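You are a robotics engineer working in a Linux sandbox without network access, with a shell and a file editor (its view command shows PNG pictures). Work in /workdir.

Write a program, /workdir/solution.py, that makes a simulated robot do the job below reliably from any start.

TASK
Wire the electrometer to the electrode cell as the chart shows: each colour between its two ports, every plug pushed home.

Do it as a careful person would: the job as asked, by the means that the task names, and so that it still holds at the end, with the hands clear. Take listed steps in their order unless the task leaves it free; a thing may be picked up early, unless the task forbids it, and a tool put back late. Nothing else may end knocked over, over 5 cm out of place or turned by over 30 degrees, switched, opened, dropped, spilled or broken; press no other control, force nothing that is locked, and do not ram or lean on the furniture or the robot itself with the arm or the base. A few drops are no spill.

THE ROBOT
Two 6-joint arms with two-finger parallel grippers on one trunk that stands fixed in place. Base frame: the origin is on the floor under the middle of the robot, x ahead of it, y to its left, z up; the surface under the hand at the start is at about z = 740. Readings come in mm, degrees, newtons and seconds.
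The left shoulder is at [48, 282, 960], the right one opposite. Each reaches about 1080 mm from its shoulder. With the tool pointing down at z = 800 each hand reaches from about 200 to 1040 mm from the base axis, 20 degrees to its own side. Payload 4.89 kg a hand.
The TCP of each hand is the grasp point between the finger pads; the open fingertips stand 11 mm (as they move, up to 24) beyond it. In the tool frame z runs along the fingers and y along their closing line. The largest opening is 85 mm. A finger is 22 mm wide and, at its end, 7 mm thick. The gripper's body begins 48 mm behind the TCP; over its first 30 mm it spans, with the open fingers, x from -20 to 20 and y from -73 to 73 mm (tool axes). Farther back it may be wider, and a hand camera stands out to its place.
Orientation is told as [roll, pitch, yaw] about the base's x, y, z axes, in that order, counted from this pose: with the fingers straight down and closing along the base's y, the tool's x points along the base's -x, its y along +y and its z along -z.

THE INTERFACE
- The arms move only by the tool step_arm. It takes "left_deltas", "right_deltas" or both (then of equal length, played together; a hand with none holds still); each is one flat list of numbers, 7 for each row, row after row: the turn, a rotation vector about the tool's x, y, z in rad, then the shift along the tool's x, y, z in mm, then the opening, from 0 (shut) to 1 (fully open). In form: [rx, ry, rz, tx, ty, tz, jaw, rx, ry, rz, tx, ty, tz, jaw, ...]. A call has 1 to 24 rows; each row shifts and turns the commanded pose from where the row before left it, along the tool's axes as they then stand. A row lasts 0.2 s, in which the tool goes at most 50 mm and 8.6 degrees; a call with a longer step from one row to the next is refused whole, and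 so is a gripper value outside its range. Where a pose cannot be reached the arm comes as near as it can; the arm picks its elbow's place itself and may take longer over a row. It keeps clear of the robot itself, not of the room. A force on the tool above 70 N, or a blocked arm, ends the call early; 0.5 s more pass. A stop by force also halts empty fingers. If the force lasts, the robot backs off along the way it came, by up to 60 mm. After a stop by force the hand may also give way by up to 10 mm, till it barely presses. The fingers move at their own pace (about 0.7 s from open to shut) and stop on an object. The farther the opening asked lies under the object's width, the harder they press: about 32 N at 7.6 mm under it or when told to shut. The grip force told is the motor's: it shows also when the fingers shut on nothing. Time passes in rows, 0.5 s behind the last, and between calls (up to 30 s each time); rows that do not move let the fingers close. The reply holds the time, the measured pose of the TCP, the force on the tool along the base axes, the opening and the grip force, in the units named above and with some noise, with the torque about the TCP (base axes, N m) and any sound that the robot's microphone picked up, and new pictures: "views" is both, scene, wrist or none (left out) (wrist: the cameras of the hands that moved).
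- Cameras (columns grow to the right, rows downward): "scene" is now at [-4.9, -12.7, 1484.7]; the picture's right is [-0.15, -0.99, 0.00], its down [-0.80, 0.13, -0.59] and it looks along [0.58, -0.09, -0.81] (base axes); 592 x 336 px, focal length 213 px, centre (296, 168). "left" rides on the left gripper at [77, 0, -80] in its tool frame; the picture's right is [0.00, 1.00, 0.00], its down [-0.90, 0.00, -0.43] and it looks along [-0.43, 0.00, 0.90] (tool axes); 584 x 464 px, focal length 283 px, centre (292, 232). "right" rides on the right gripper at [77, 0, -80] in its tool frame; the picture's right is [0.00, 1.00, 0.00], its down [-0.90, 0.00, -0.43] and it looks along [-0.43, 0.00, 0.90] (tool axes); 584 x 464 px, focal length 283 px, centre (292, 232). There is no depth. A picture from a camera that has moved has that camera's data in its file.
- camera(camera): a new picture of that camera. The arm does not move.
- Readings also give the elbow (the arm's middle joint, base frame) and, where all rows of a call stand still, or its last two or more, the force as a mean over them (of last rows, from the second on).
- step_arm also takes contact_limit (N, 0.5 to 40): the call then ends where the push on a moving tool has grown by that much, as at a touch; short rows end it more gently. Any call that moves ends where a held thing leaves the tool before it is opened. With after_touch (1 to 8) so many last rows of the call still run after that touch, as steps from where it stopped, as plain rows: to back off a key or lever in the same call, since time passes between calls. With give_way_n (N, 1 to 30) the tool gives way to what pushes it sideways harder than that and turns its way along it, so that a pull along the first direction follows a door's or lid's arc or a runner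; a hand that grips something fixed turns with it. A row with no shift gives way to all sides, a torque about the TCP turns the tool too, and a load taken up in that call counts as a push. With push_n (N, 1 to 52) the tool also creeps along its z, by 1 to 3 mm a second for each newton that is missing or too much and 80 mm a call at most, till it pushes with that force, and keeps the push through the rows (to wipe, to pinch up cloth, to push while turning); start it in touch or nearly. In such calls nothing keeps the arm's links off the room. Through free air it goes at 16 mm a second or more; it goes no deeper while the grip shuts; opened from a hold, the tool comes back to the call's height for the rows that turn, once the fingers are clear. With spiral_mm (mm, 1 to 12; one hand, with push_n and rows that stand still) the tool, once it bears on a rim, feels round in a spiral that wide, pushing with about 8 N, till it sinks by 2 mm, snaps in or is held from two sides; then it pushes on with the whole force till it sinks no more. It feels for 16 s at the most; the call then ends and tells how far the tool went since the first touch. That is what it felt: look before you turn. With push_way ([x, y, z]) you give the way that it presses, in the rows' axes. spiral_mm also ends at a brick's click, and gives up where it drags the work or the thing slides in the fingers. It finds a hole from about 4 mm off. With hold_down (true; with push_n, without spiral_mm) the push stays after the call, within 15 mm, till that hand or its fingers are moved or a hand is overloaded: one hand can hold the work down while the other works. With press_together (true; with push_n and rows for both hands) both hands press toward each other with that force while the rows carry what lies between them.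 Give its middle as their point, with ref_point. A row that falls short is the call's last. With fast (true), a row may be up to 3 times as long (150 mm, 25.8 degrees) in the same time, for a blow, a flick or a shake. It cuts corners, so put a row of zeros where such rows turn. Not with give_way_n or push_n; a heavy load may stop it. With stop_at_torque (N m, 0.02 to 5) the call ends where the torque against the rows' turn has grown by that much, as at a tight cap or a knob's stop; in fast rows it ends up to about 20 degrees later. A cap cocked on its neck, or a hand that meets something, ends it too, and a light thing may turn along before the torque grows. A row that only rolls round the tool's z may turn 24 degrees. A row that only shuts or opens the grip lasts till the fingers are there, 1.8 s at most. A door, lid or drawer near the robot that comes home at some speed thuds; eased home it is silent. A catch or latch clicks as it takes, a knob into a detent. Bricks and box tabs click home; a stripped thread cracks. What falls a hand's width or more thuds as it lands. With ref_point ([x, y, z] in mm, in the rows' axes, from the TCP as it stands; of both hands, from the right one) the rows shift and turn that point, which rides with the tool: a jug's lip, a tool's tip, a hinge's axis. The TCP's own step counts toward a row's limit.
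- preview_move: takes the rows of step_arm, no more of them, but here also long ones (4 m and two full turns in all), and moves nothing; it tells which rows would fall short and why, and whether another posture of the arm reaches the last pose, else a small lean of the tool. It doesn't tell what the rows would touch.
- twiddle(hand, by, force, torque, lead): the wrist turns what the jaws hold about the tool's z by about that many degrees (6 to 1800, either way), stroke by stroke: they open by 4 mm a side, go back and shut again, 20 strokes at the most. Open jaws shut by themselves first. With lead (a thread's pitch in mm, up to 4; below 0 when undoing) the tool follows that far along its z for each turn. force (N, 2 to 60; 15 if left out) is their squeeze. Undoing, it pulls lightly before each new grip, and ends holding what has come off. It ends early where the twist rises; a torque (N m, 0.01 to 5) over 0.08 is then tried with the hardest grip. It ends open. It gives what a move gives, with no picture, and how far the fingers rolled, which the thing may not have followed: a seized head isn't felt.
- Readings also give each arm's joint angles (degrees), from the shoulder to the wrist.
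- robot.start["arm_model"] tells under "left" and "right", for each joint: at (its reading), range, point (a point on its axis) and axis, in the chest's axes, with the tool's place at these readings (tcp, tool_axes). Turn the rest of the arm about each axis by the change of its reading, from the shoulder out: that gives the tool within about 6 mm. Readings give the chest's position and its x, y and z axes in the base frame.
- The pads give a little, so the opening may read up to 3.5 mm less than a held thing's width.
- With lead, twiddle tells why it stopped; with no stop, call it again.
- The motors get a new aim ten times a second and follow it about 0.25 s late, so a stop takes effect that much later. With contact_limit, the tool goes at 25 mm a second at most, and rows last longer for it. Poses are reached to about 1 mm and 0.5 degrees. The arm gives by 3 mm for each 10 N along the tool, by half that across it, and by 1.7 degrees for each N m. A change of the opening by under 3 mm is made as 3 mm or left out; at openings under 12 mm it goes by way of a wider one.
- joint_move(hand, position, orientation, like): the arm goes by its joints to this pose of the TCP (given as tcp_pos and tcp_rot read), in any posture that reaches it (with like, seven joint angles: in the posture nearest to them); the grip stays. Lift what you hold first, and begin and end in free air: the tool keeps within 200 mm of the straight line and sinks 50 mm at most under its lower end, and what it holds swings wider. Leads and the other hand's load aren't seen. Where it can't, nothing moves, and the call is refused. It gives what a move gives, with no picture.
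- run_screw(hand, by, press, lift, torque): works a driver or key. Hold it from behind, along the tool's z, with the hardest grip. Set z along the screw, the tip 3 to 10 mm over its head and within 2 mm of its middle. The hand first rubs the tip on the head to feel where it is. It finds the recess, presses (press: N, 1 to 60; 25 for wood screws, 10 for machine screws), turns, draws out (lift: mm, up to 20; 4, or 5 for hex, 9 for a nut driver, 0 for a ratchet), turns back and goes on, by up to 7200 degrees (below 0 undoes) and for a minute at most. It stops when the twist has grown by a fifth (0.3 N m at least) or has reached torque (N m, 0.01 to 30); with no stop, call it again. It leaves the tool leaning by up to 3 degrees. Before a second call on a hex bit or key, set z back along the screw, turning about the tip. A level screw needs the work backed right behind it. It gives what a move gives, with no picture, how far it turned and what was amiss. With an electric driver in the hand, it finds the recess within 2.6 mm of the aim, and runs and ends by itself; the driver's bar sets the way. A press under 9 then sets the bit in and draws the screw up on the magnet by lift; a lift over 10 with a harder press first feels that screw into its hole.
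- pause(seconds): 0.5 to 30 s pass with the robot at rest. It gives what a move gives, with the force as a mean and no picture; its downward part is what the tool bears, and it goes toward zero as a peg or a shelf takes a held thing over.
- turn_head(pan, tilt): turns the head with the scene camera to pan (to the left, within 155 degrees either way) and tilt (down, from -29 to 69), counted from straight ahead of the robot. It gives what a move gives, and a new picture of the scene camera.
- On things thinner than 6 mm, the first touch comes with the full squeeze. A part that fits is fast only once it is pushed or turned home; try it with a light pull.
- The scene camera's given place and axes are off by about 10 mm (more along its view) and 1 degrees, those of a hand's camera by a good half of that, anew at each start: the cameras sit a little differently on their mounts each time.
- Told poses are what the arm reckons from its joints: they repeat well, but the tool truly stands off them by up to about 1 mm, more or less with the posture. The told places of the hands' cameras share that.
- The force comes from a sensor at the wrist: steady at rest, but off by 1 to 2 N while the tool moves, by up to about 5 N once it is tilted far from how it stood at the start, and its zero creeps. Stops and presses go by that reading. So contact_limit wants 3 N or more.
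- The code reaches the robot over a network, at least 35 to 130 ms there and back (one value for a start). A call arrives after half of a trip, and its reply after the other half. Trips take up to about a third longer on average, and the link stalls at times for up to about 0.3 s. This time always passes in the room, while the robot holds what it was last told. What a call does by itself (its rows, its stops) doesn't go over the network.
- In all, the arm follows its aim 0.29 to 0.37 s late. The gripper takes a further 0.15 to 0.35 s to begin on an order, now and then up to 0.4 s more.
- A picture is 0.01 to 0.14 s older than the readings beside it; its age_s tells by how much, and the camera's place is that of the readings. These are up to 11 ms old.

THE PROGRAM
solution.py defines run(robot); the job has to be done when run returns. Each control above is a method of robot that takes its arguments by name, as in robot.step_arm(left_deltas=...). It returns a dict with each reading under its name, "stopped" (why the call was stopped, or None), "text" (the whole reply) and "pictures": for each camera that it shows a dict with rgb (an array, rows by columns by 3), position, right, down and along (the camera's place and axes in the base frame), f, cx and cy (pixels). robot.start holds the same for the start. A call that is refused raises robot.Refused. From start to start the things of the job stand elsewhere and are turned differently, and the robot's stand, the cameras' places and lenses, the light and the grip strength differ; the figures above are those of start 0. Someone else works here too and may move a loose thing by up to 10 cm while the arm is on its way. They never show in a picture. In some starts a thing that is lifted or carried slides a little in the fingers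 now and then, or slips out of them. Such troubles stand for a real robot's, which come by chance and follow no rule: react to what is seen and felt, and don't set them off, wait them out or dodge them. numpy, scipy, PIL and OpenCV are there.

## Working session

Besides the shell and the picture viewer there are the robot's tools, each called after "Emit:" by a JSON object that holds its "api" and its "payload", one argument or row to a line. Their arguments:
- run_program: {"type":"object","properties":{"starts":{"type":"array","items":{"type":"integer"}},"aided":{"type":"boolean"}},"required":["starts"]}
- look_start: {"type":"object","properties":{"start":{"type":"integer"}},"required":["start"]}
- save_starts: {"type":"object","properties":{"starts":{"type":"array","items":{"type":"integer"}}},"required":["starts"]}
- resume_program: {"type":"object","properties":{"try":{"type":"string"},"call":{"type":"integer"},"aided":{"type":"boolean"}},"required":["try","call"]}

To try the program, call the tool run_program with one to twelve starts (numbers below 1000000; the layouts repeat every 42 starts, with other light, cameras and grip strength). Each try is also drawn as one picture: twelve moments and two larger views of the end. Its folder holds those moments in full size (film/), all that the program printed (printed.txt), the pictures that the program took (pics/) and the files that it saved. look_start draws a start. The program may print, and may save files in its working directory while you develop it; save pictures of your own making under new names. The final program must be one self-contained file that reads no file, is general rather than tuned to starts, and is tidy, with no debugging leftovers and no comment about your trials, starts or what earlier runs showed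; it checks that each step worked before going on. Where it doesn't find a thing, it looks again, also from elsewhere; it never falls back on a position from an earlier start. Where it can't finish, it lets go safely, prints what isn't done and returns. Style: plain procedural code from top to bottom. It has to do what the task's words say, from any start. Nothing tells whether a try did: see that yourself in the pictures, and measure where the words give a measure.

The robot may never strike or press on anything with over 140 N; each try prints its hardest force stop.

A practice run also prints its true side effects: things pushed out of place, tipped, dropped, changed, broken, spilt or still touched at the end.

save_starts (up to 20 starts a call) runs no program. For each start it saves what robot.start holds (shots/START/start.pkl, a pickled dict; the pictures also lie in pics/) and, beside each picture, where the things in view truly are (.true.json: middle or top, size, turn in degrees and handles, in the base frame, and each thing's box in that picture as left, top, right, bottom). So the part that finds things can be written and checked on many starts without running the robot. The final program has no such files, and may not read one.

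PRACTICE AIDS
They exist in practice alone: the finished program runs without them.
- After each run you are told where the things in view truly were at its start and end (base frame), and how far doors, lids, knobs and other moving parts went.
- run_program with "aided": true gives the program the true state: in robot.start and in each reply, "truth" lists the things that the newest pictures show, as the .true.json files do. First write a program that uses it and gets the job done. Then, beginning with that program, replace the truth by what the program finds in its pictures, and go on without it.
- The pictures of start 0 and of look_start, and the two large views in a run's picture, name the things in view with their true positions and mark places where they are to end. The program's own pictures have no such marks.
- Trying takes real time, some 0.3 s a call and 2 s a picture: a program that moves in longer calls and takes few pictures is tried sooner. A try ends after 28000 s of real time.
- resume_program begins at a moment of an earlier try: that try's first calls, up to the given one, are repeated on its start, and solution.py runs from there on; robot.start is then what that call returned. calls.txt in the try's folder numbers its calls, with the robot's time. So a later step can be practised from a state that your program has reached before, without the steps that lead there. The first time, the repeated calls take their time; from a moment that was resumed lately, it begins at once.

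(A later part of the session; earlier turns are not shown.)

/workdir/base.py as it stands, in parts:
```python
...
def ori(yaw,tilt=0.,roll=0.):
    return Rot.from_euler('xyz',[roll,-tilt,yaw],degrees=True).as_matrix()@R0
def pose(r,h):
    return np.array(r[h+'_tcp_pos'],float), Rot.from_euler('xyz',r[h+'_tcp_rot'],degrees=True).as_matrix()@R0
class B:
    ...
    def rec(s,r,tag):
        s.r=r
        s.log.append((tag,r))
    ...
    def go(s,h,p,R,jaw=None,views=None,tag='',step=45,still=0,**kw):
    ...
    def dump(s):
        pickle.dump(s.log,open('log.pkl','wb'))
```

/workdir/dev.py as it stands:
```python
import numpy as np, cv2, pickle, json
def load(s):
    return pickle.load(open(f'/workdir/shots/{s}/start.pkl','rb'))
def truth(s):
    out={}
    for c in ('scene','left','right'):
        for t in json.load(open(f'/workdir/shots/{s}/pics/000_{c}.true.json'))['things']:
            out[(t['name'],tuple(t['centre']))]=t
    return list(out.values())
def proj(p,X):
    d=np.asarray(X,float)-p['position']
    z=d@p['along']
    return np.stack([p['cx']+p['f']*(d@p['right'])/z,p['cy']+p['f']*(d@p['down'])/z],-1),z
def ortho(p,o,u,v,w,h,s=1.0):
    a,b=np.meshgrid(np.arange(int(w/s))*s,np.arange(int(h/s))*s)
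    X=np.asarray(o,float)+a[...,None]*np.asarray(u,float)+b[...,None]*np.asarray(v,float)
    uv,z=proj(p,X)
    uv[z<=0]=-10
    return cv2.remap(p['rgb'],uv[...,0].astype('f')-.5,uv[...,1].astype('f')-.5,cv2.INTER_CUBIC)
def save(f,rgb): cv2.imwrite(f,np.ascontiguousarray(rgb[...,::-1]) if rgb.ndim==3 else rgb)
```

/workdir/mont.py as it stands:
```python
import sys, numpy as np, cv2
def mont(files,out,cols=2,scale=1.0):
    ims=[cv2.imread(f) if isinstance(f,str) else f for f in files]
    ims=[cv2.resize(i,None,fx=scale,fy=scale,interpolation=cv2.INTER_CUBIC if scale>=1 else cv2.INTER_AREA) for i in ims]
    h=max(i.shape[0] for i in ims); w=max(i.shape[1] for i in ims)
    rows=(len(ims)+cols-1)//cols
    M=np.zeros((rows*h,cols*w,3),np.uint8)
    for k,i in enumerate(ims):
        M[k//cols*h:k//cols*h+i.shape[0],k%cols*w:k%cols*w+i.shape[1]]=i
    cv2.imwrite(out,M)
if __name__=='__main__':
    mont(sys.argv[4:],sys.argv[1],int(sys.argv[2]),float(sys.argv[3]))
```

Emit:
{"api": "run_program", "payload": {
  "starts": [2],
  "aided": true
}}

```text
start 2: the program ran to its end; ended at 19 s after 10 calls; force stops 0; side effects: none; picture: runs/004_start2/film.png
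truly, at the start (base frame, mm): red test lead middle [432.0, 706.0, 743.0]; red plug middle [418.0, 546.0, 746.0], turned -19.0 degrees; red plug middle [383.0, 552.0, 746.0], turned -180.0 degrees; white test lead middle [560.0, 242.0, 743.0]; white plug middle [502.0, 382.0, 746.0], turned -149.0 degrees; white plug middle [531.0, 402.0, 746.0], turned 49.0 degrees; blue test lead middle [476.0, 638.0, 743.0]; blue plug middle [458.0, 799.0, 747.0], turned -143.0 degrees; blue plug middle [493.0, 799.0, 746.0], turned 13.0 degrees; green test lead middle [390.0, 278.0, 743.0]; green plug middle [390.0, 440.0, 746.0], turned 167.0 degrees; green plug middle [426.0, 436.0, 746.0], turned 34.0 degrees; yellow test lead middle [531.0, 701.0, 743.0]; yellow plug middle [563.0, 543.0, 746.0], turned -150.0 degrees; yellow plug middle [528.0, 540.0, 746.0], turned -164.0 degrees
truly, at the end (base frame, mm): white test lead middle [560.0, 242.0, 743.0]; white plug middle [502.0, 382.0, 746.0], turned -149.0 degrees; white plug middle [531.0, 402.0, 746.0], turned 49.0 degrees; blue test lead middle [476.0, 638.0, 743.0]; green test lead middle [390.0, 278.0, 743.0]; green plug middle [390.0, 440.0, 746.0], turned 167.0 degrees; green plug middle [426.0, 436.0, 746.0], turned 34.0 degrees; yellow test lead middle [531.0, 701.0, 743.0]; yellow plug middle [563.0, 543.0, 746.0], turned -150.0 degrees; yellow plug middle [528.0, 540.0, 746.0], turned -164.0 degrees
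2, 68.4, 1106.9]
right_tcp_rot: [0.1, 0.2, -0.1]
right_wrist_force: [0.1, -0.5, -0.3]
right_ft_torque: [0.07, 0.0, 0.01]
right_grip_width: 85.2
right_grasp_force: 0.0
right_joint angles: [37.8, 18.0, 0.0, 74.3, 92.2, 89.8, 37.9]
right_elbow: [159.0, -334.1, 1364.1]
left joints allow a turn about the tool's z of: [130.0, -210.0]
chest position: [0.2, -0.1, 959.9]
chest axes: [[1.0, 0.0, -0.0001], [0.0, 1.0, 0.0], [0.0001, 0.0, 1.0]]
head pan, tilt: [39.6, 50.5]
dict_keys(['stopped', 'text', 't', 'left_tcp_pos', 'left_tcp_rot', 'left_wrist_force', 'left_ft_torque', 'left_grip_width', 'left_grasp_force', 'left_joint angles', 'left_elbow', 'right_tcp_pos', 'right_tcp_rot', 'right_wrist_force', 'right_ft_torque', 'right_grip_width', 'right_grasp_force', 'right_joint angles', 'right_elbow', "left joints allow a turn about the tool's z of", 'chest position', 'chest axes', 'head pan, tilt', 'truth', 'pictures'])
[{'name': 'white test lead', 'centre': [560.0, 242.0, 743.0], 'corners': [[592.0, 130.0, 742.0], [547.0, 378.0, 746.0], [518.0, 358.0, 746.0], [564.0, 125.0, 742.0]], 'top_z': 746.0}, {'name': 'white plug', 'centre': [502.0, 382.0, 746.0], 'size': [13.0, 13.0, 62.0], 'yaw': -149.0, 'tilt': 90, 'foot_top_z': [740.0, 753.0]}, {'name': 'white plug', 'centre': [531.0, 402.0, 746.0], 'size': [13.0, 13.0, 62.0], 'yaw': 49.0, 'tilt': 90, 'foot_top_z': [740.0, 753.0]}, {'name': 'blue test lead', 'centre': [476.0, 638.0, 743.0], 'corners': [[487.0, 517.0, 742.0], [493.0, 770.0, 746.0], [459.0, 770.0, 747.0], [463.0, 518.0, 742.0]], 'top_z': 747.0}, {'name': 'green test lead', 'centre': [390.0, 278.0, 743.0], 'corners': [[422.0, 407.0, 746.0], [387.0, 411.0, 746.0], [364.0, 165.0, 742.0], [392.0, 160.0, 742.0]], 'top_z': 746.0}, {'name': 'green plug', 'centre': [390.0, 440.0, 746.0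], 'size': [13.0, 13.0, 62.0], 'yaw': 167.0, 'tilt': 90, 'foot_top_z': [740.0, 753.0]}, {'name': 'green plug', 'centre': [426.0, 436.0, 746.0], 'size': [13.0, 13.0, 62.0], 'yaw': 34.0, 'tilt': 90, 'foot_top_z': [740.0, 753.0]}, {'name': 'yellow test lead', 'centre': [531.0, 701.0, 743.0], 'corners': [[561.0, 572.0, 746.0], [534.0, 824.0, 742.0], [508.0, 821.0, 742.0], [525.0, 568.0, 746.0]], 'top_z': 746.0}, {'name': 'yellow plug', 'centre': [563.0, 543.0, 746.0], 'size': [13.0, 13.0, 62.0], 'yaw': -150.0, 'tilt': 90, 'foot_top_z': [740.0, 753.0]}, {'name': 'yellow plug', 'centre': [528.0, 540.0, 746.0], 'size': [13.0, 13.0, 62.0], 'yaw': -164.0, 'tilt': 90, 'foot_top_z': [740.0, 753.0]}]
```

```bash
cd /workdir; ls runs/004_start2 runs/004_start2/*/; head -c 4000 runs/004_start2/printed.txt; cat runs/004_start2/calls.txt | cut -c1-200; python3 mont.py v/a.png 3 1 runs/004_start2/pics/*.png
```

```text
runs/004_start2:
calls.txt
film
film.png
log.pkl
pics
printed.txt
solution.py

runs/004_start2/film/:
00_0s.png
01_0s.png
02_6s.png
03_6s.png
04_6s.png
05_12s.png
06_12s.png
07_19s.png
08_19s.png
09_19s.png
10_19s.png
11_19s.png

runs/004_start2/pics/:
000_left.json
000_left.png
000_right.json
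000_right.png
000_scene.json
000_scene.png
001_left.json
001_left.png
002_left.json
002_left.png
003_left.json
003_left.png
004_left.json
004_left.png
006_left.json
006_left.png
007_left.json
007_left.png
008_left.json
008_left.png
008_scene.json
008_scene.png
009_left.json
009_left.png
010_left.json
010_left.png
011_left.json
011_left.png
011_scene.json
011_scene.png
top t 1.6 real 1.9 pos [449.8 480.  950.6] err [-0.2  0.   0.6] rot [-0.2, 0.2, 0.0] F [-0.3, -0.1, 0.4] T [0.02, -0.04, 0.01] w 85.2 0.0 None J [-28.7, -9.9, 0.0, 128.2, 118.0, 89.9, -28.6]
em25 t 3.3 real 1.8 pos [519.8 614.8 900.5] err [-0.2 -0.2  0.5] rot [0.0, -25.1, -0.2] F [-0.4, 0.2, 1.5] T [0.0, 0.04, -0.02] w 85.2 0.1 None J [-47.9, 4.0, 0.0, 134.6, 156.0, 71.6, -45.2]
em35 t 4.6 real 1.8 pos [520.2 615.6 850. ] err [0.2 0.6 0. ] rot [0.2, -35.0, 0.0] F [0.3, 0.4, 0.0] T [-0.02, 0.04, -0.04] w 85.2 0.1 None J [-52.1, 14.9, 0.0, 142.6, 180.9, 63.2, -46.4]
em10 t 6.2 real 1.5 pos [540.1 614.6 830. ] err [ 0.1 -0.4  0. ] rot [0.0, -10.3, -0.1] F [-0.9, -0.4, 0.2] T [0.06, -0.11, 0.02] w 85.2 0.1 None J [-40.3, 16.8, 0.0, 126.0, 150.8, 83.4, -39.9]
cell35 t 8.5 real 2.3 pos [521.6 340.3 849.7] err [ 1.6  0.3 -0.3] rot [0.1, -34.7, 0.2] F [0.7, 1.3, 0.2] T [-0.12, 0.11, -0.12] w 85.2 0.0 None J [-9.7, 15.7, 0.0, 148.3, 198.3, 84.7, -7.8]
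cell10 t 10.1 real 1.7 pos [539.4 340.2 830.2] err [-0.6  0.2  0.2] rot [0.0, -10.0, 0.1] F [-0.9, 0.3, 0.2] T [-0.04, -0.12, -0.01] w 85.2 0.1 None J [-7.2, 13.8, 0.0, 131.3, 155.0, 88.8, -7.0]
cell0 t 11.9 real 2.2 pos [540.  339.7 790.3] err [ 0.  -0.3  0.3] rot [0.2, -0.2, 0.1] F [-0.4, 0.3, 0.5] T [-0.04, -0.05, 0.01] w 25.7 0.1 None J [-6.4, 20.6, 0.0, 125.7, 146.5, 90.1, -6.3]
shut t 14.2 real 2.4 pos [450.4 340.8 899.8] err [ 0.4  0.8 -0.2] rot [-0.2, 0.0, -0.4] F [0.0, -1.0, 0.2] T [0.16, -0.01, -0.02] w 0.0 18.2 None J [-8.3, -4.6, 0.0, 132.6, 128.1, 89.8, -8.7]
yaw45 t 16.2 real 2.2 pos [449.7 480.5 900. ] err [-0.3  0.5  0. ] rot [-0.2, 0.0, 45.2] F [0.0, 0.1, -0.5] T [0.0, -0.01, 0.02] w 85.2 0.1 None J [-28.8, -5.2, 0.0, 133.2, 128.0, 89.8, 16.4]
chart t 18.8 real 4.0 pos [ 450.7  480.  1000.6] err [0.7 0.  0.6] rot [0.7, -49.9, -0.3] F [-0.4, 1.6, 0.5] T [-0.09, 0.05, -0.21] w 85.2 0.0 None J [-54.6, -36.2, 0.0, 157.5, 156.1, 51.7, -42.2]
t: 18.8
left_tcp_pos: [450.7, 480.0, 1000.6]
left_tcp_rot: [0.7, -49.9, -0.3]
left_wrist_force: [-0.4, 1.6, 0.5]
left_ft_torque: [-0.09, 0.05, -0.21]
left_grip_width: 85.2
left_grasp_force: 0.0
left_joint angles: [-54.6, -36.2, 0.0, 157.5, 156.1, 51.7, -42.2]
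left_elbow: [-79.0, 211.0, 1303.1]
right_tcp_pos: [469.2, 68.4, 1106.9]
right_tcp_rot: [0.1, 0.2, -0.1]
right_wrist_force: [0.1, -0.5, -0.3]
right_ft_torque: [0.07, 0.0, 0.01]
right_grip_width: 85.2
right_grasp_force: 0.0
right_joint angles: [37.8, 18.0, 0.0, 74.3, 92.2, 89.8, 37.9]
right_elbow: [159.0, -334.1, 1364.1]
left joints allow a turn about the tool's z of: [130.0, -210.0]
chest position: [0.2, -0.1, 959.9]
chest axes: [[1.0, 0.0, -0.0001], [0.0, 1.0, 0.0], [0.0001, 0.0, 1.0]]
head pan, tilt: [39.6, 50.5]
dict_keys(['stopped', 'text', 't', 'left_tcp_pos', 'left_tcp_rot', 'left_wrist_force', 'left_ft_torque', 'left_grip_width', 'left_grasp_force', 'left_joint angles', 'left_elbow', 'right_tcp_pos', 'right_tcp_rot', 'right_wrist_force', 'right_ft_torque', 'right_grip_width', 'right_grasp_force', 'right_joint angles', 'right_elbow', "left joints allow a turn about the tool's z of", 'chest position', 'chest axes', 'head pan, tilt', 'truth', 'pictures'])
[{'name': 'white test lead', 'centre': [560.0, 242.0, 743.0], 'corners': [[592.0, 130.0, 742.0], [547.0, 378.0, 746.0], [518.0, 358.0, 746.0], [564.0, 125.0, 742.0]], 'top_z': 746.0}, {'name': 'white plug', 'centre': [502.0, 382.0, 746.0], 'size': [13.0, 13.0, 62.0], 'yaw': -149.0, 'tilt': 90, 'foot_top_z': [740.0, 753.0]}, {'name': 'white plug', 'centre': [531.0, 402.0, 746.0], 'size': [13.0, 13.0, 62.0], 'yaw': 49.0, 'tilt': 90, 'foot_top_z': [740.0, 753.0]}, {'name': 'blue test lead', 'centre': [476.0, 638.0, 743.0], 'corners': [[487.0, 517.0, 742.0], [493.0, 770.0, 746.0], [459.0, 770.0, 747.0], [463.0, 518.0, 742.0]], 'top_z': 747.0}, {'name': 'green test lead', 'centre': [390.0, 278.0, 743.0], 'corners': [[422.0, 407.0, 746.0], [387.0, 411.0, 746.0], [364.0, 165.0, 742.0], [392.0, 160.0, 742.0]], 'top_z': 746.0},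 {'name': 'g1 1.6 s step_arm
2 3.3 s step_arm
3 4.6 s step_arm
4 6.2 s step_arm
5 8.5 s step_arm
6 10.1 s step_arm
7 11.9 s step_arm
8 14.2 s step_arm
9 16.2 s step_arm
10 18.8 s step_arm
```

View /workdir/v/a.png

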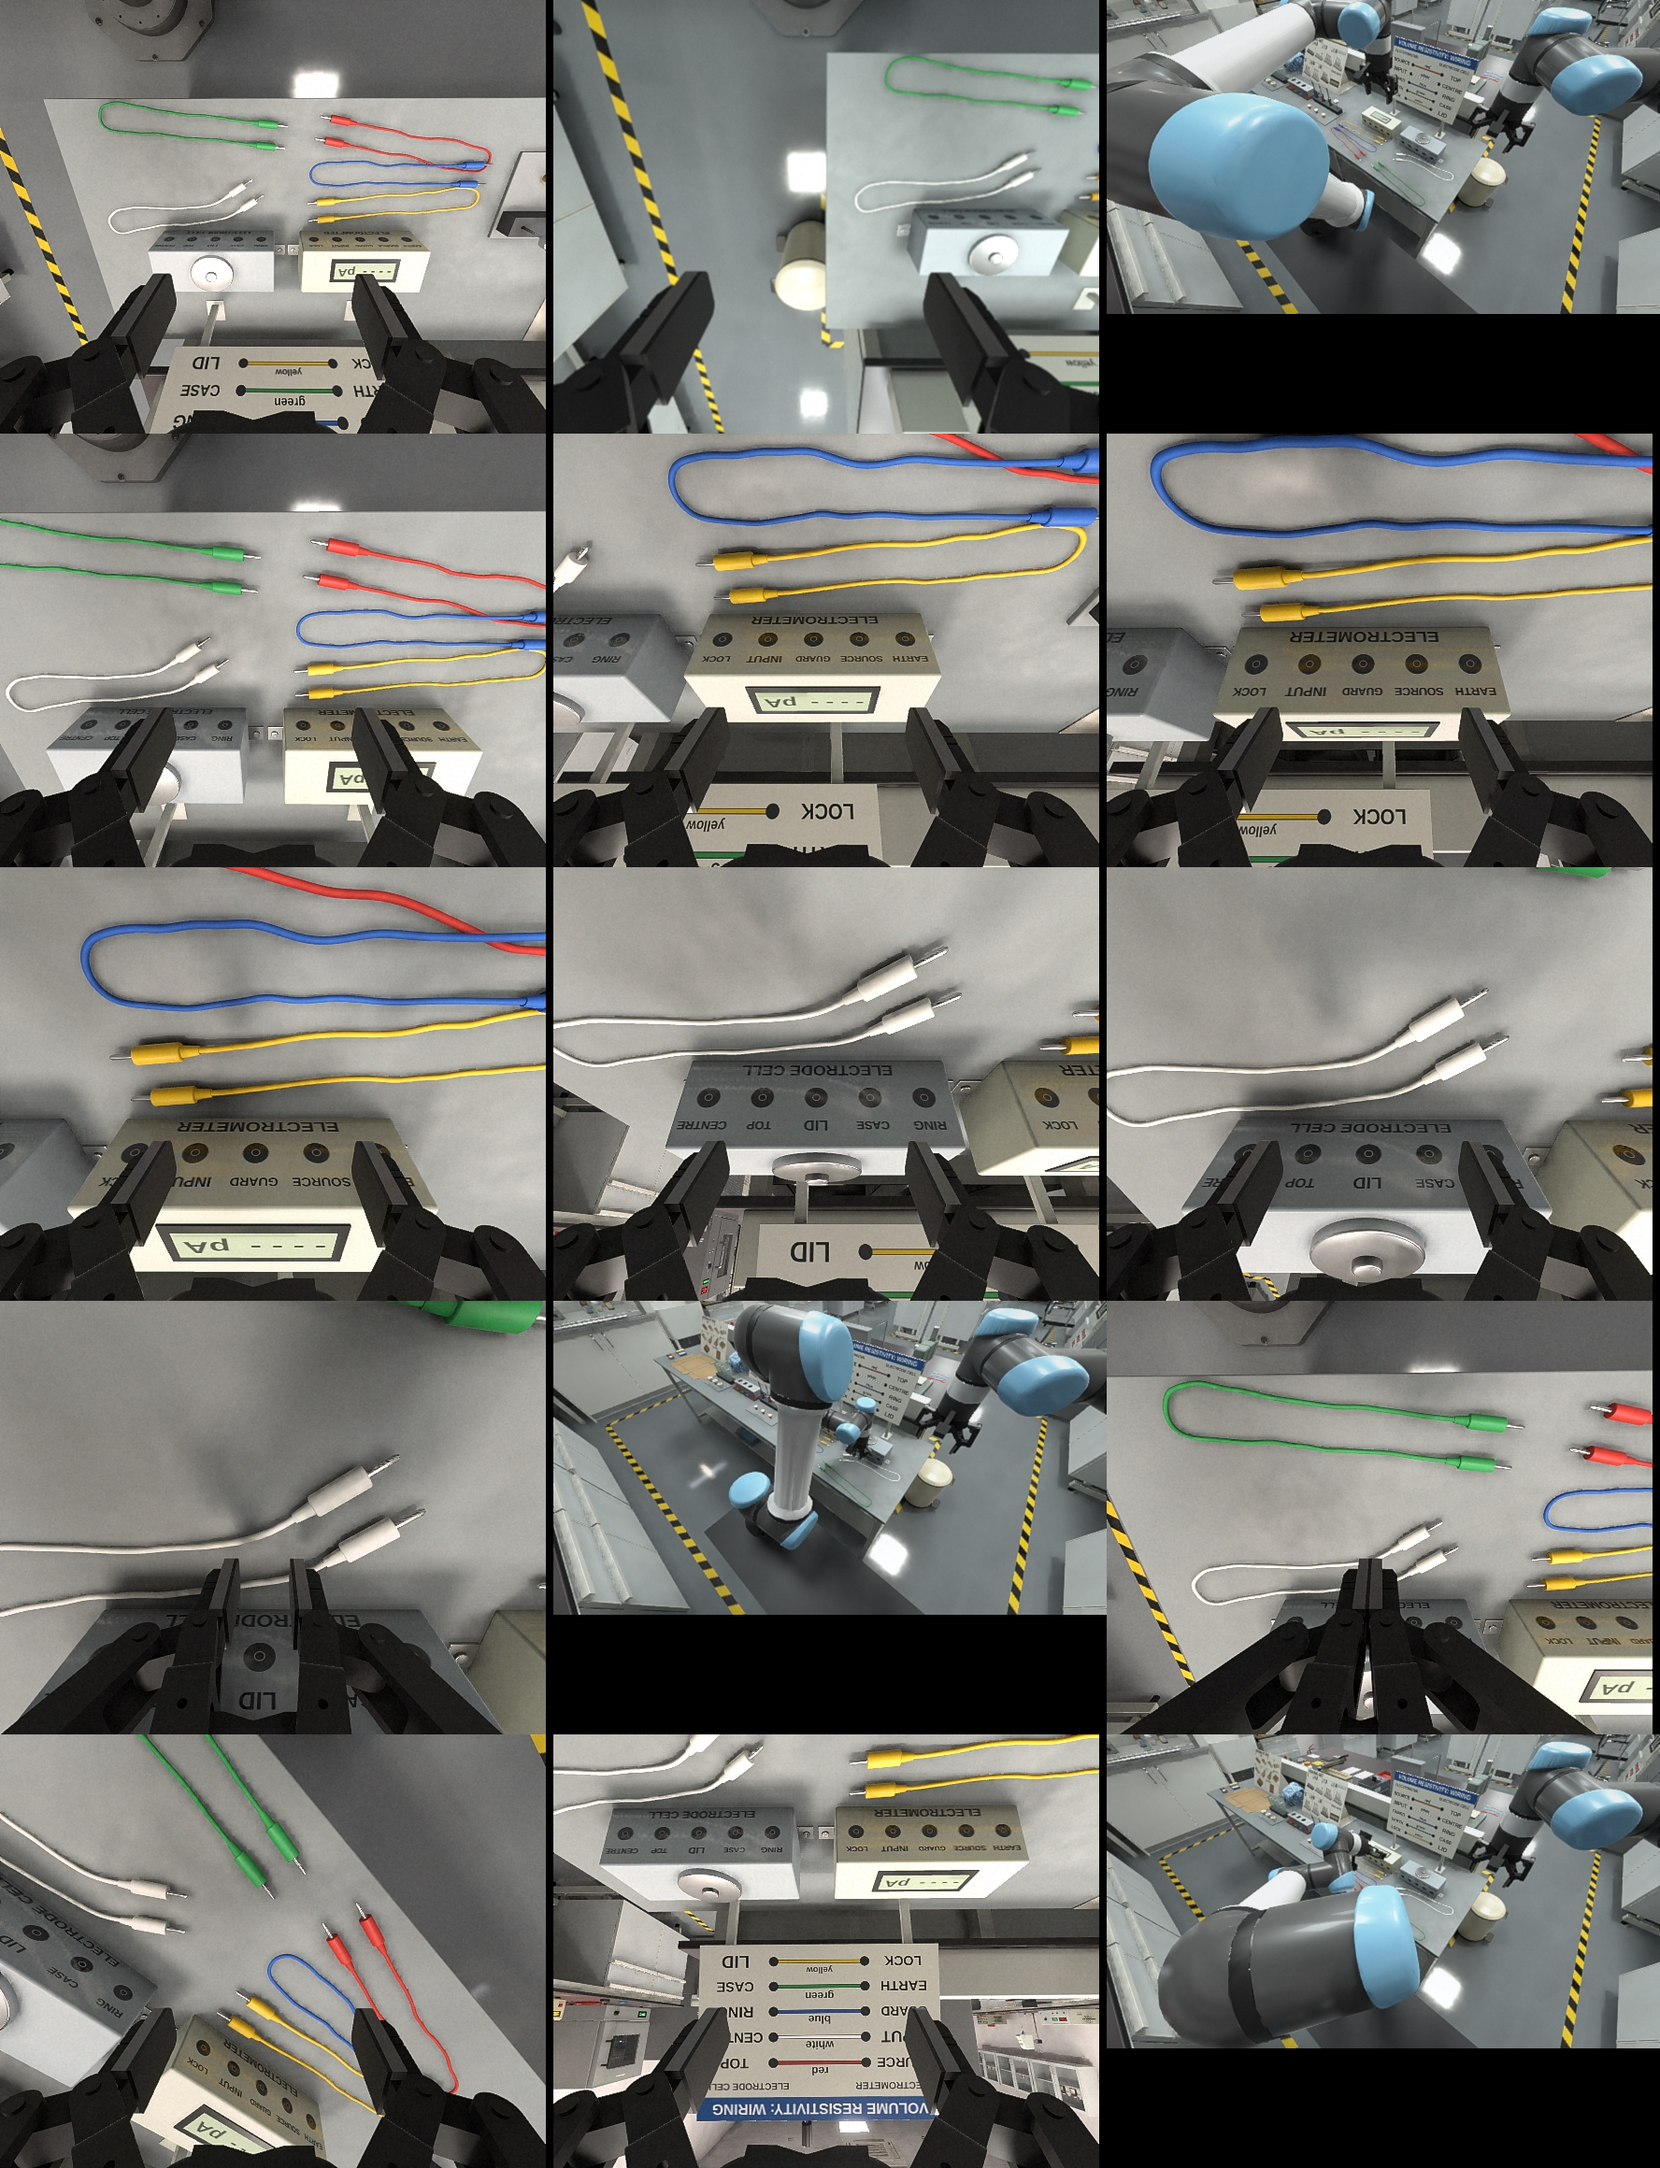

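View /workdir/runs/004_start2/film.png

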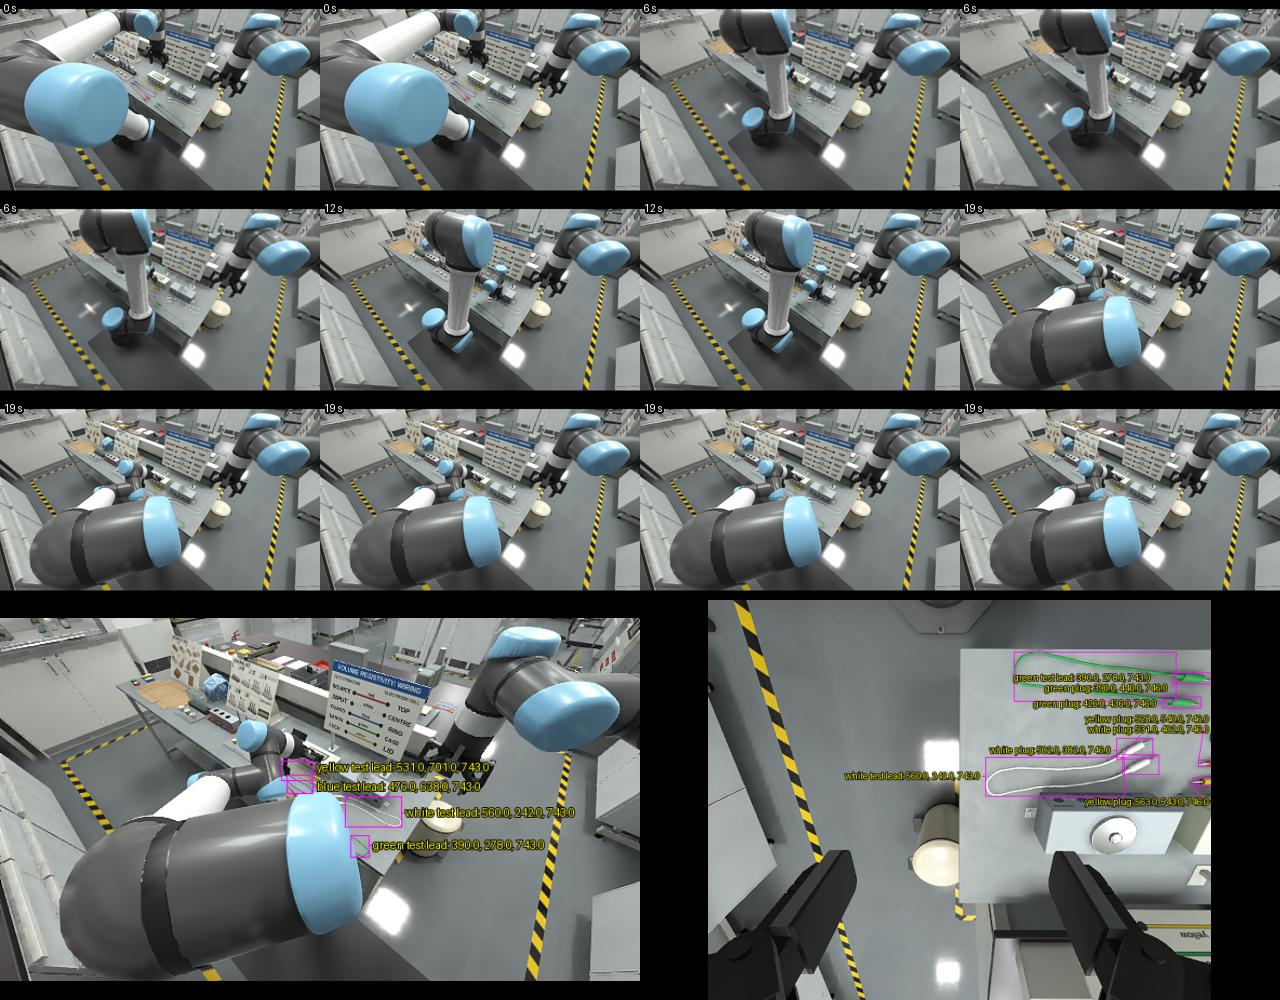

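```bash
cd /workdir; cat > t1.py <<'E'
from dev import *
from mont import mont
L=pickle.load(open('runs/004_start2/log.pkl','rb'))
ims=[]
for tag,r in L:
    if tag in('em25','em35','em10','cell35','cell10','chart','top'):
        p=r['pictures']['left']
        im=ortho(p,[595,740,815],[0,-1,0],[0,0,-1],520,80,0.33)
        ims.append(im[...,::-1])
mont(ims,'v/a.png',1,1)
E
python3 t1.py
```

```text
(no output)
```

View /workdir/v/a.png

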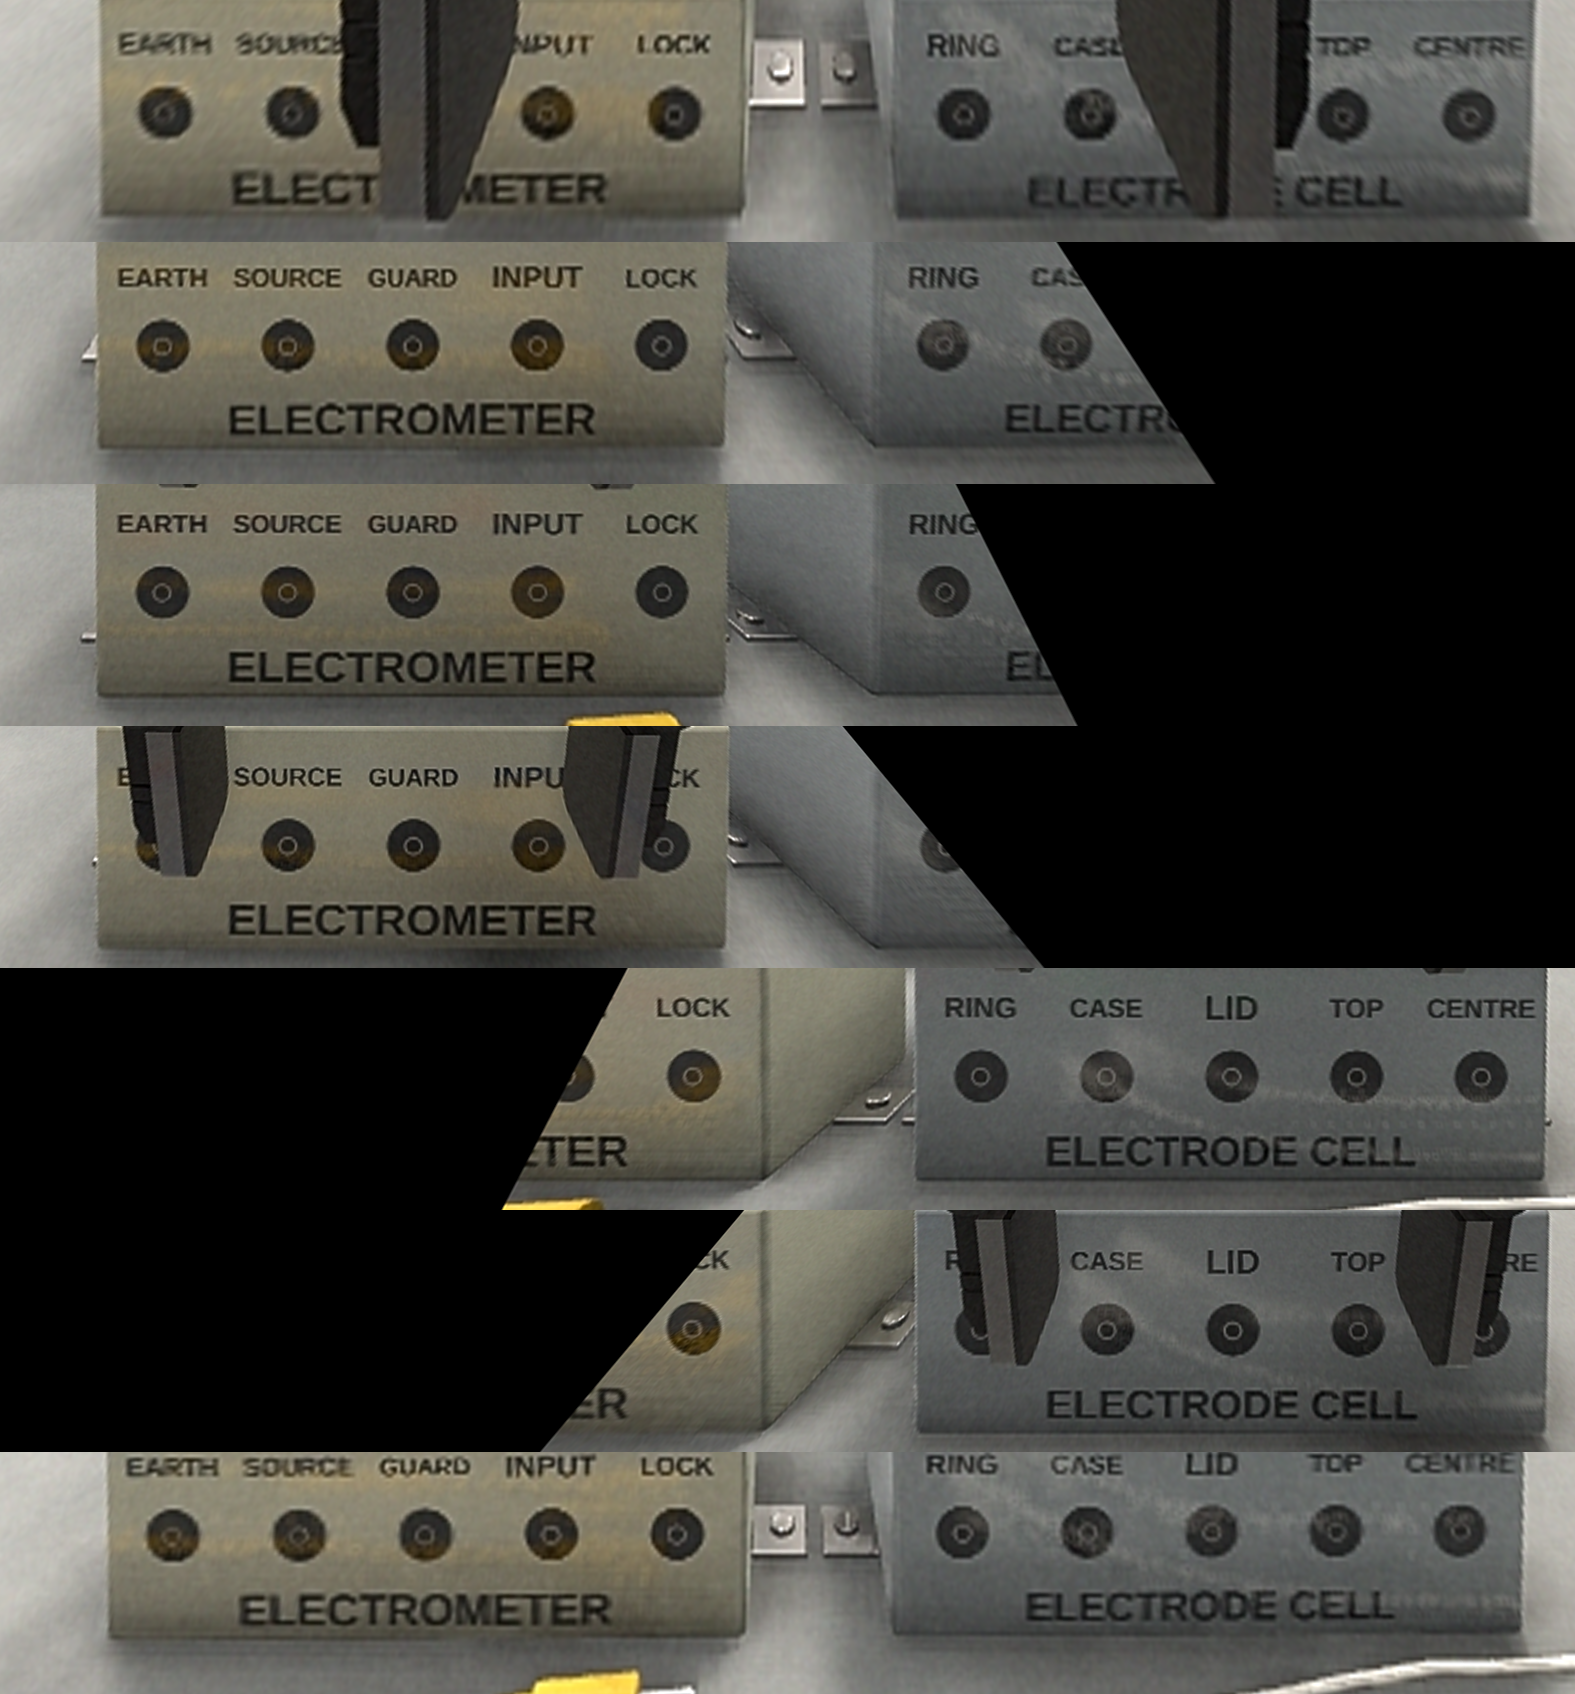

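```bash
cd /workdir; cat > t2.py <<'E'
from dev import *
from base import *
from scipy.optimize import least_squares
from scipy.ndimage import map_coordinates
L=pickle.load(open('runs/004_start2/log.pkl','rb'))
def discs(p,o,u,v,w,h,rad=8.7,s=0.5):
    im=ortho(p,o,u,v,w,h,s).astype('f').mean(2)
    lg=np.log(im+8); gx=cv2.Sobel(lg,cv2.CV_32F,1,0)/8/s; gy=cv2.Sobel(lg,cv2.CV_32F,0,1)/8/s
    m=np.hypot(gx,gy); k=1/(m+0.05); 
    n=int(rad/s)+4; yy,xx=np.mgrid[-n:n+1,-n:n+1]*s; r=np.hypot(xx,yy)+1e-9
    W=np.exp(-(r-rad)**2/2/.6**2); W/=W.sum()
    S=cv2.filter2D(gx*k,-1,W*xx/r)+cv2.filter2D(gy*k,-1,W*yy/r)
    out=[]
    mx=(S==cv2.dilate(S,np.ones((31,31))))&(S>0.3)
    G=cv2.GaussianBlur(im,(0,0),1)
    for y,x in zip(*np.nonzero(mx)):
        c=np.array([x,y],float); R=rad/s
        for it in range(3):
            a=np.linspace(0,2*np.pi,64,endpoint=False); rr=R+np.linspace(-4,4,33)
            P=map_coordinates(G,[c[1]+np.sin(a)[:,None]*rr,c[0]+np.cos(a)[:,None]*rr],order=1)
            g=np.clip(np.gradient(P,axis=1),0,None)**3+1e-9
            e=(g*rr).sum(1)/g.sum(1)
            A=np.c_[np.cos(a),np.sin(a),np.ones_like(a),np.cos(2*a),np.sin(2*a)]
            q=least_squares(lambda q:A@q-e,[0,0,R,0,0],loss='soft_l1',f_scale=.3).x
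            c+=q[:2]; R=q[2]
        X=np.array(o)+c[0]*s*np.array(u)+c[1]*s*np.array(v)
        out.append((X,S[y,x],R*s,np.std(A@q-e)*s))
    return out
obs=[]
ys=740-np.array([162,287,412,537,662,965,1090,1215,1340,1465])*.33
for tag,r in L:
    p=r['pictures']['left']
    P,R=pose(r,'left')
    C=np.c_[p['right'],p['down'],p['along']]
    print(tag,(R.T@(p['position']-P)).round(2),p['age_s'])
    for X,sc,rad,sd in discs(p,[595,740,815],[0,-1,0],[0,0,-1],520,80):
        k=np.argmin(abs(ys-X[1]))
        if abs(ys[k]-X[1])<12 and sd<.3 and 765<X[2]<790: obs.append((tag,p,k,proj(p,X)[0]))
        #print('   ',k,X.round(1),round(sc,2),round(rad,2),round(sd,2))
def res(q,usef=False):
    out=[]
    dR=Rot.from_rotvec(q[3:6]).as_matrix()
    for tag,p,k,uv in obs:
        C=np.c_[p['right'],p['down'],p['along']]
        b=q[6:10] if k<5 else q[10:14]
        X=b[:3]+(k%5-2)*q[14]*np.array([np.sin(b[3]),-np.cos(b[3]),0])
        d=(C@dR).T@(X-p['position']-C@q[:3])
        out+=list(np.array([p['cx'],p['cy']])+p['f']*(1+q[15]*usef)*d[:2]/d[2]-uv)
    return np.array(out)
for usef in (False,True):
    s=least_squares(res,[0]*6+[595,604,778,0,595,340,778,0,42,0],args=(usef,),loss='soft_l1',f_scale=.3)
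    print(s.x.round(4),np.std(s.fun),len(obs))
    print(np.sqrt(np.diag(np.linalg.pinv(s.jac.T@s.jac))).round(4)*np.std(s.fun))
e=s.fun.reshape(-1,2)
for tag in dict.fromkeys(o[0] for o in obs):
    m=[o[0]==tag for o in obs]; print(tag,sum(m),e[m].mean(0).round(2),e[m].std(0).round(2))
E
python3 t2.py
```

```text
top [ 75.78   0.62 -79.64] 0.048
em25 [ 76.07   0.54 -79.25] 0.026
em35 [ 76.4    0.58 -79.01] 0.05
em10 [ 75.77   0.45 -79.73] 0.037
cell35 [ 76.25   0.31 -79.07] 0.02
cell10 [ 75.75   0.25 -79.46] 0.051
cell0 [ 75.82   0.71 -79.76] 0.019
shut [ 75.81   0.39 -79.9 ] 0.032
yaw45 [ 76.09  -0.3  -79.7 ] 0.047
chart [ 76.17   0.49 -79.27] 0.021
[ 5.005500e+00 -1.900400e+00 -1.140100e+01  1.490000e-02 -7.900000e-03
  8.000000e-04  5.906288e+02  6.066207e+02  7.767722e+02 -2.000000e-04
  5.904580e+02  3.366133e+02  7.768923e+02  2.000000e-04  4.300300e+01
  0.000000e+00] 0.17854104768534856 59
[0.16775717 0.1148376  0.09050246 0.00035708 0.00032137 0.0001964
 0.10189338 0.14127953 0.12990647 0.00078558 0.0958944  0.1361554
 0.13676244 0.000857   0.01840758 0.        ]
[ 4.997600e+00 -1.894800e+00 -1.076250e+01  1.510000e-02 -7.900000e-03
  8.000000e-04  5.906690e+02  6.066355e+02  7.766813e+02  0.000000e+00
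  5.904760e+02  3.365952e+02  7.767694e+02 -3.000000e-04  4.301160e+01
 -2.400000e-03] 0.1722925236632167 59
[1.60817842e-01 1.10456737e-01 2.62797786e-01 3.44585047e-04
 3.10126543e-04 1.89521776e-04 9.91026596e-02 1.34749983e-01
 1.29701812e-01 7.40857852e-04 9.28656703e-02 1.29667353e-01
 1.39143442e-01 8.27004114e-04 1.85559048e-02 9.30379628e-04]
top 8 [-0.09  0.02] [0.08 0.04]
em25 7 [0.33 0.03] [0.15 0.03]
em35 6 [0.03 0.19] [0.03 0.04]
em10 4 [-0.09 -0.15] [0.05 0.02]
cell35 7 [-0.02  0.18] [0.08 0.17]
cell10 4 [ 0.22 -0.18] [0.06 0.09]
cell0 1 [-0.5  -0.21] [0. 0.]
shut 4 [-0.15  0.14] [0.03 0.04]
yaw45 8 [-0.01  0.02] [0.05 0.09]
chart 10 [-0.09 -0.19] [0.13 0.07]
```

```bash
cd /workdir; cat > t3.py <<'E'
from dev import *
from base import *
from mont import mont
L=dict(pickle.load(open('runs/004_start2/log.pkl','rb')))
q=np.array([5.0,-1.9,-11.4,.0149,-.0079,.0008])
def fix(p):
    p=dict(p); C=np.c_[p['right'],p['down'],p['along']]
    p['position']=p['position']+C@q[:3]; C=C@Rot.from_rotvec(q[3:]).as_matrix()
    p['right'],p['down'],p['along']=C.T
    return p
ims=[]
for tag,c,a in (('cell0',(502,382),56),('shut',(426,436),83),('em10',(528,540),-97)):
    p=fix(L[tag]['pictures']['left']); u=np.array([np.cos(np.radians(a)),np.sin(np.radians(a)),0]); v=np.cross(u,[0,0,1])
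    im=ortho(p,np.r_[c,746.5]-50*u-15*v,u,v,100,30,0.1)
    for k in range(0,1000,50): cv2.line(im,(k,0),(k,20 if k%100 else 40),(255,0,255))
    cv2.circle(im,(500,150),3,(255,0,255),-1)
    ims.append(im[...,::-1])
mont(ims,'v/a.png',1,1)
E
python3 t3.py
```

```text
(no output)
```

View /workdir/v/a.png

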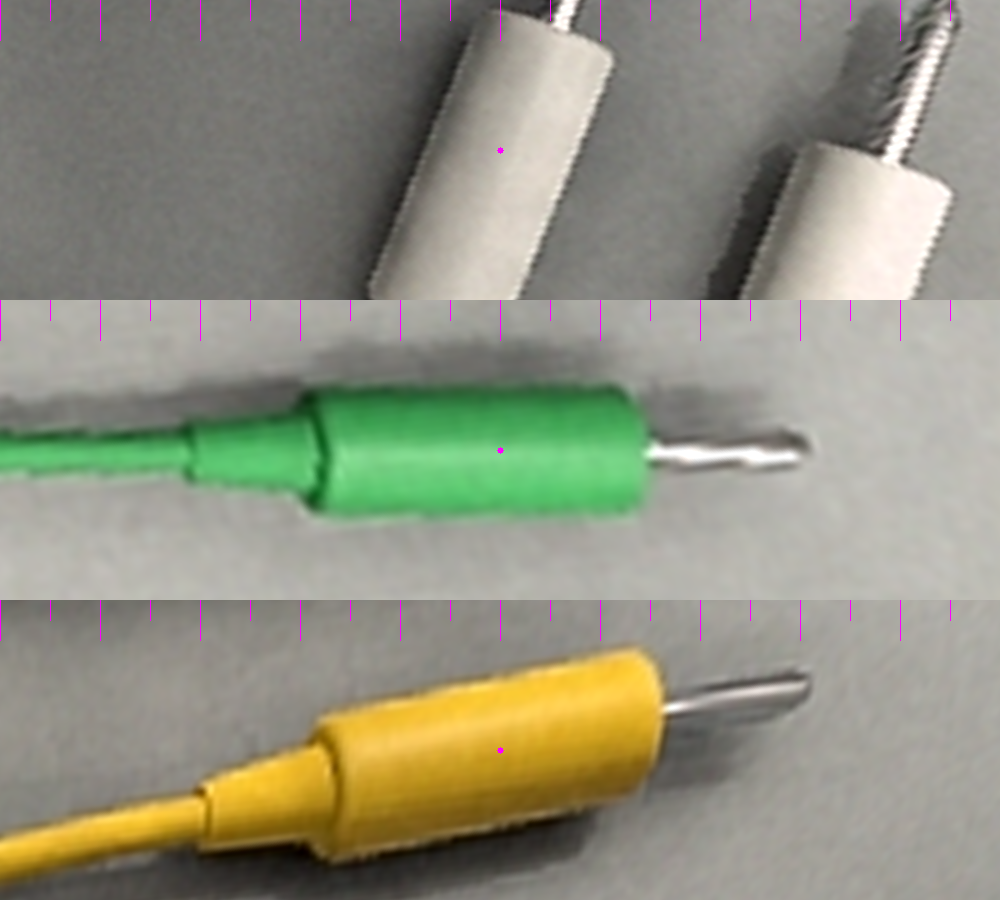

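```bash
cd /workdir; cat base.py > solution.py; cat >> solution.py <<'E'
def run(robot):
    b=B(robot); h='left'
    def obs(tag):
        b.rec(robot.camera(camera='right'),tag+'_obs')
    b.go('right',[520,200,830],ori(80,35),tag='obs')
    b.go(h,[460,300,850],ori(83),jaw=0.15,tag='top')
    b.go(h,[460,300,775],ori(83),tag='low',still=2)
    b.go(h,[460,300,755],ori(83),tag='touch',contact_limit=3,step=2)
    print(b.r['text'])
    b.rec(robot.pause(seconds=.5),'p'); print(pose(b.r,h)[0],b.r['left_wrist_force'])
    b.go(h,[460,300,800],ori(83),jaw=0.35,tag='up')
    u=np.array([np.cos(np.radians(83)),np.sin(np.radians(83)),0])
    c=np.array([426,436,0])-5*u
    b.go(h,c+[0,0,800],ori(83),tag='above',views='wrist')
    b.go(h,c+[0,0,765.5],ori(83),tag='down',views='wrist',step=15,still=1)
    b.go(h,c+[0,0,765.5],ori(83),jaw=0,tag='shut',views='wrist',still=3)
    obs('shut')
    b.go(h,c+[0,0,830],ori(83),tag='lift',views='wrist',step=20)
    S=np.array([590.5,379.6,776.8])
    T=S+[-36,0,19]
    b.go(h,T+[-40,0,30],ori(0),tag='carry',views='wrist',step=30)
    b.go(h,T+[-5,0,0],ori(0),tag='front',views='wrist',step=15,still=2)
    obs('front')
    for k in range(0,26,2):
        b.go(h,T+[k,0,0],ori(0),tag='in%d'%k,still=2,views='wrist' if k in (4,24) else None)
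        if 'ound' in b.r['text'] or 'click' in b.r['text']: print(b.r['text'])
        if abs(b.r['left_wrist_force'][0])>35: break
    obs('in')
    b.go(h,pose(b.r,h)[0],ori(0),jaw=0.3,tag='open',views='wrist',still=3)
    b.go(h,T+[15,0,60],ori(0),tag='up',views='wrist',step=20)
    b.go(h,T+[-30,0,60],ori(0,20),jaw=1,tag='look',views='wrist',step=20)
    obs('end')
    b.dump()
E
```

```text
(no output)
```

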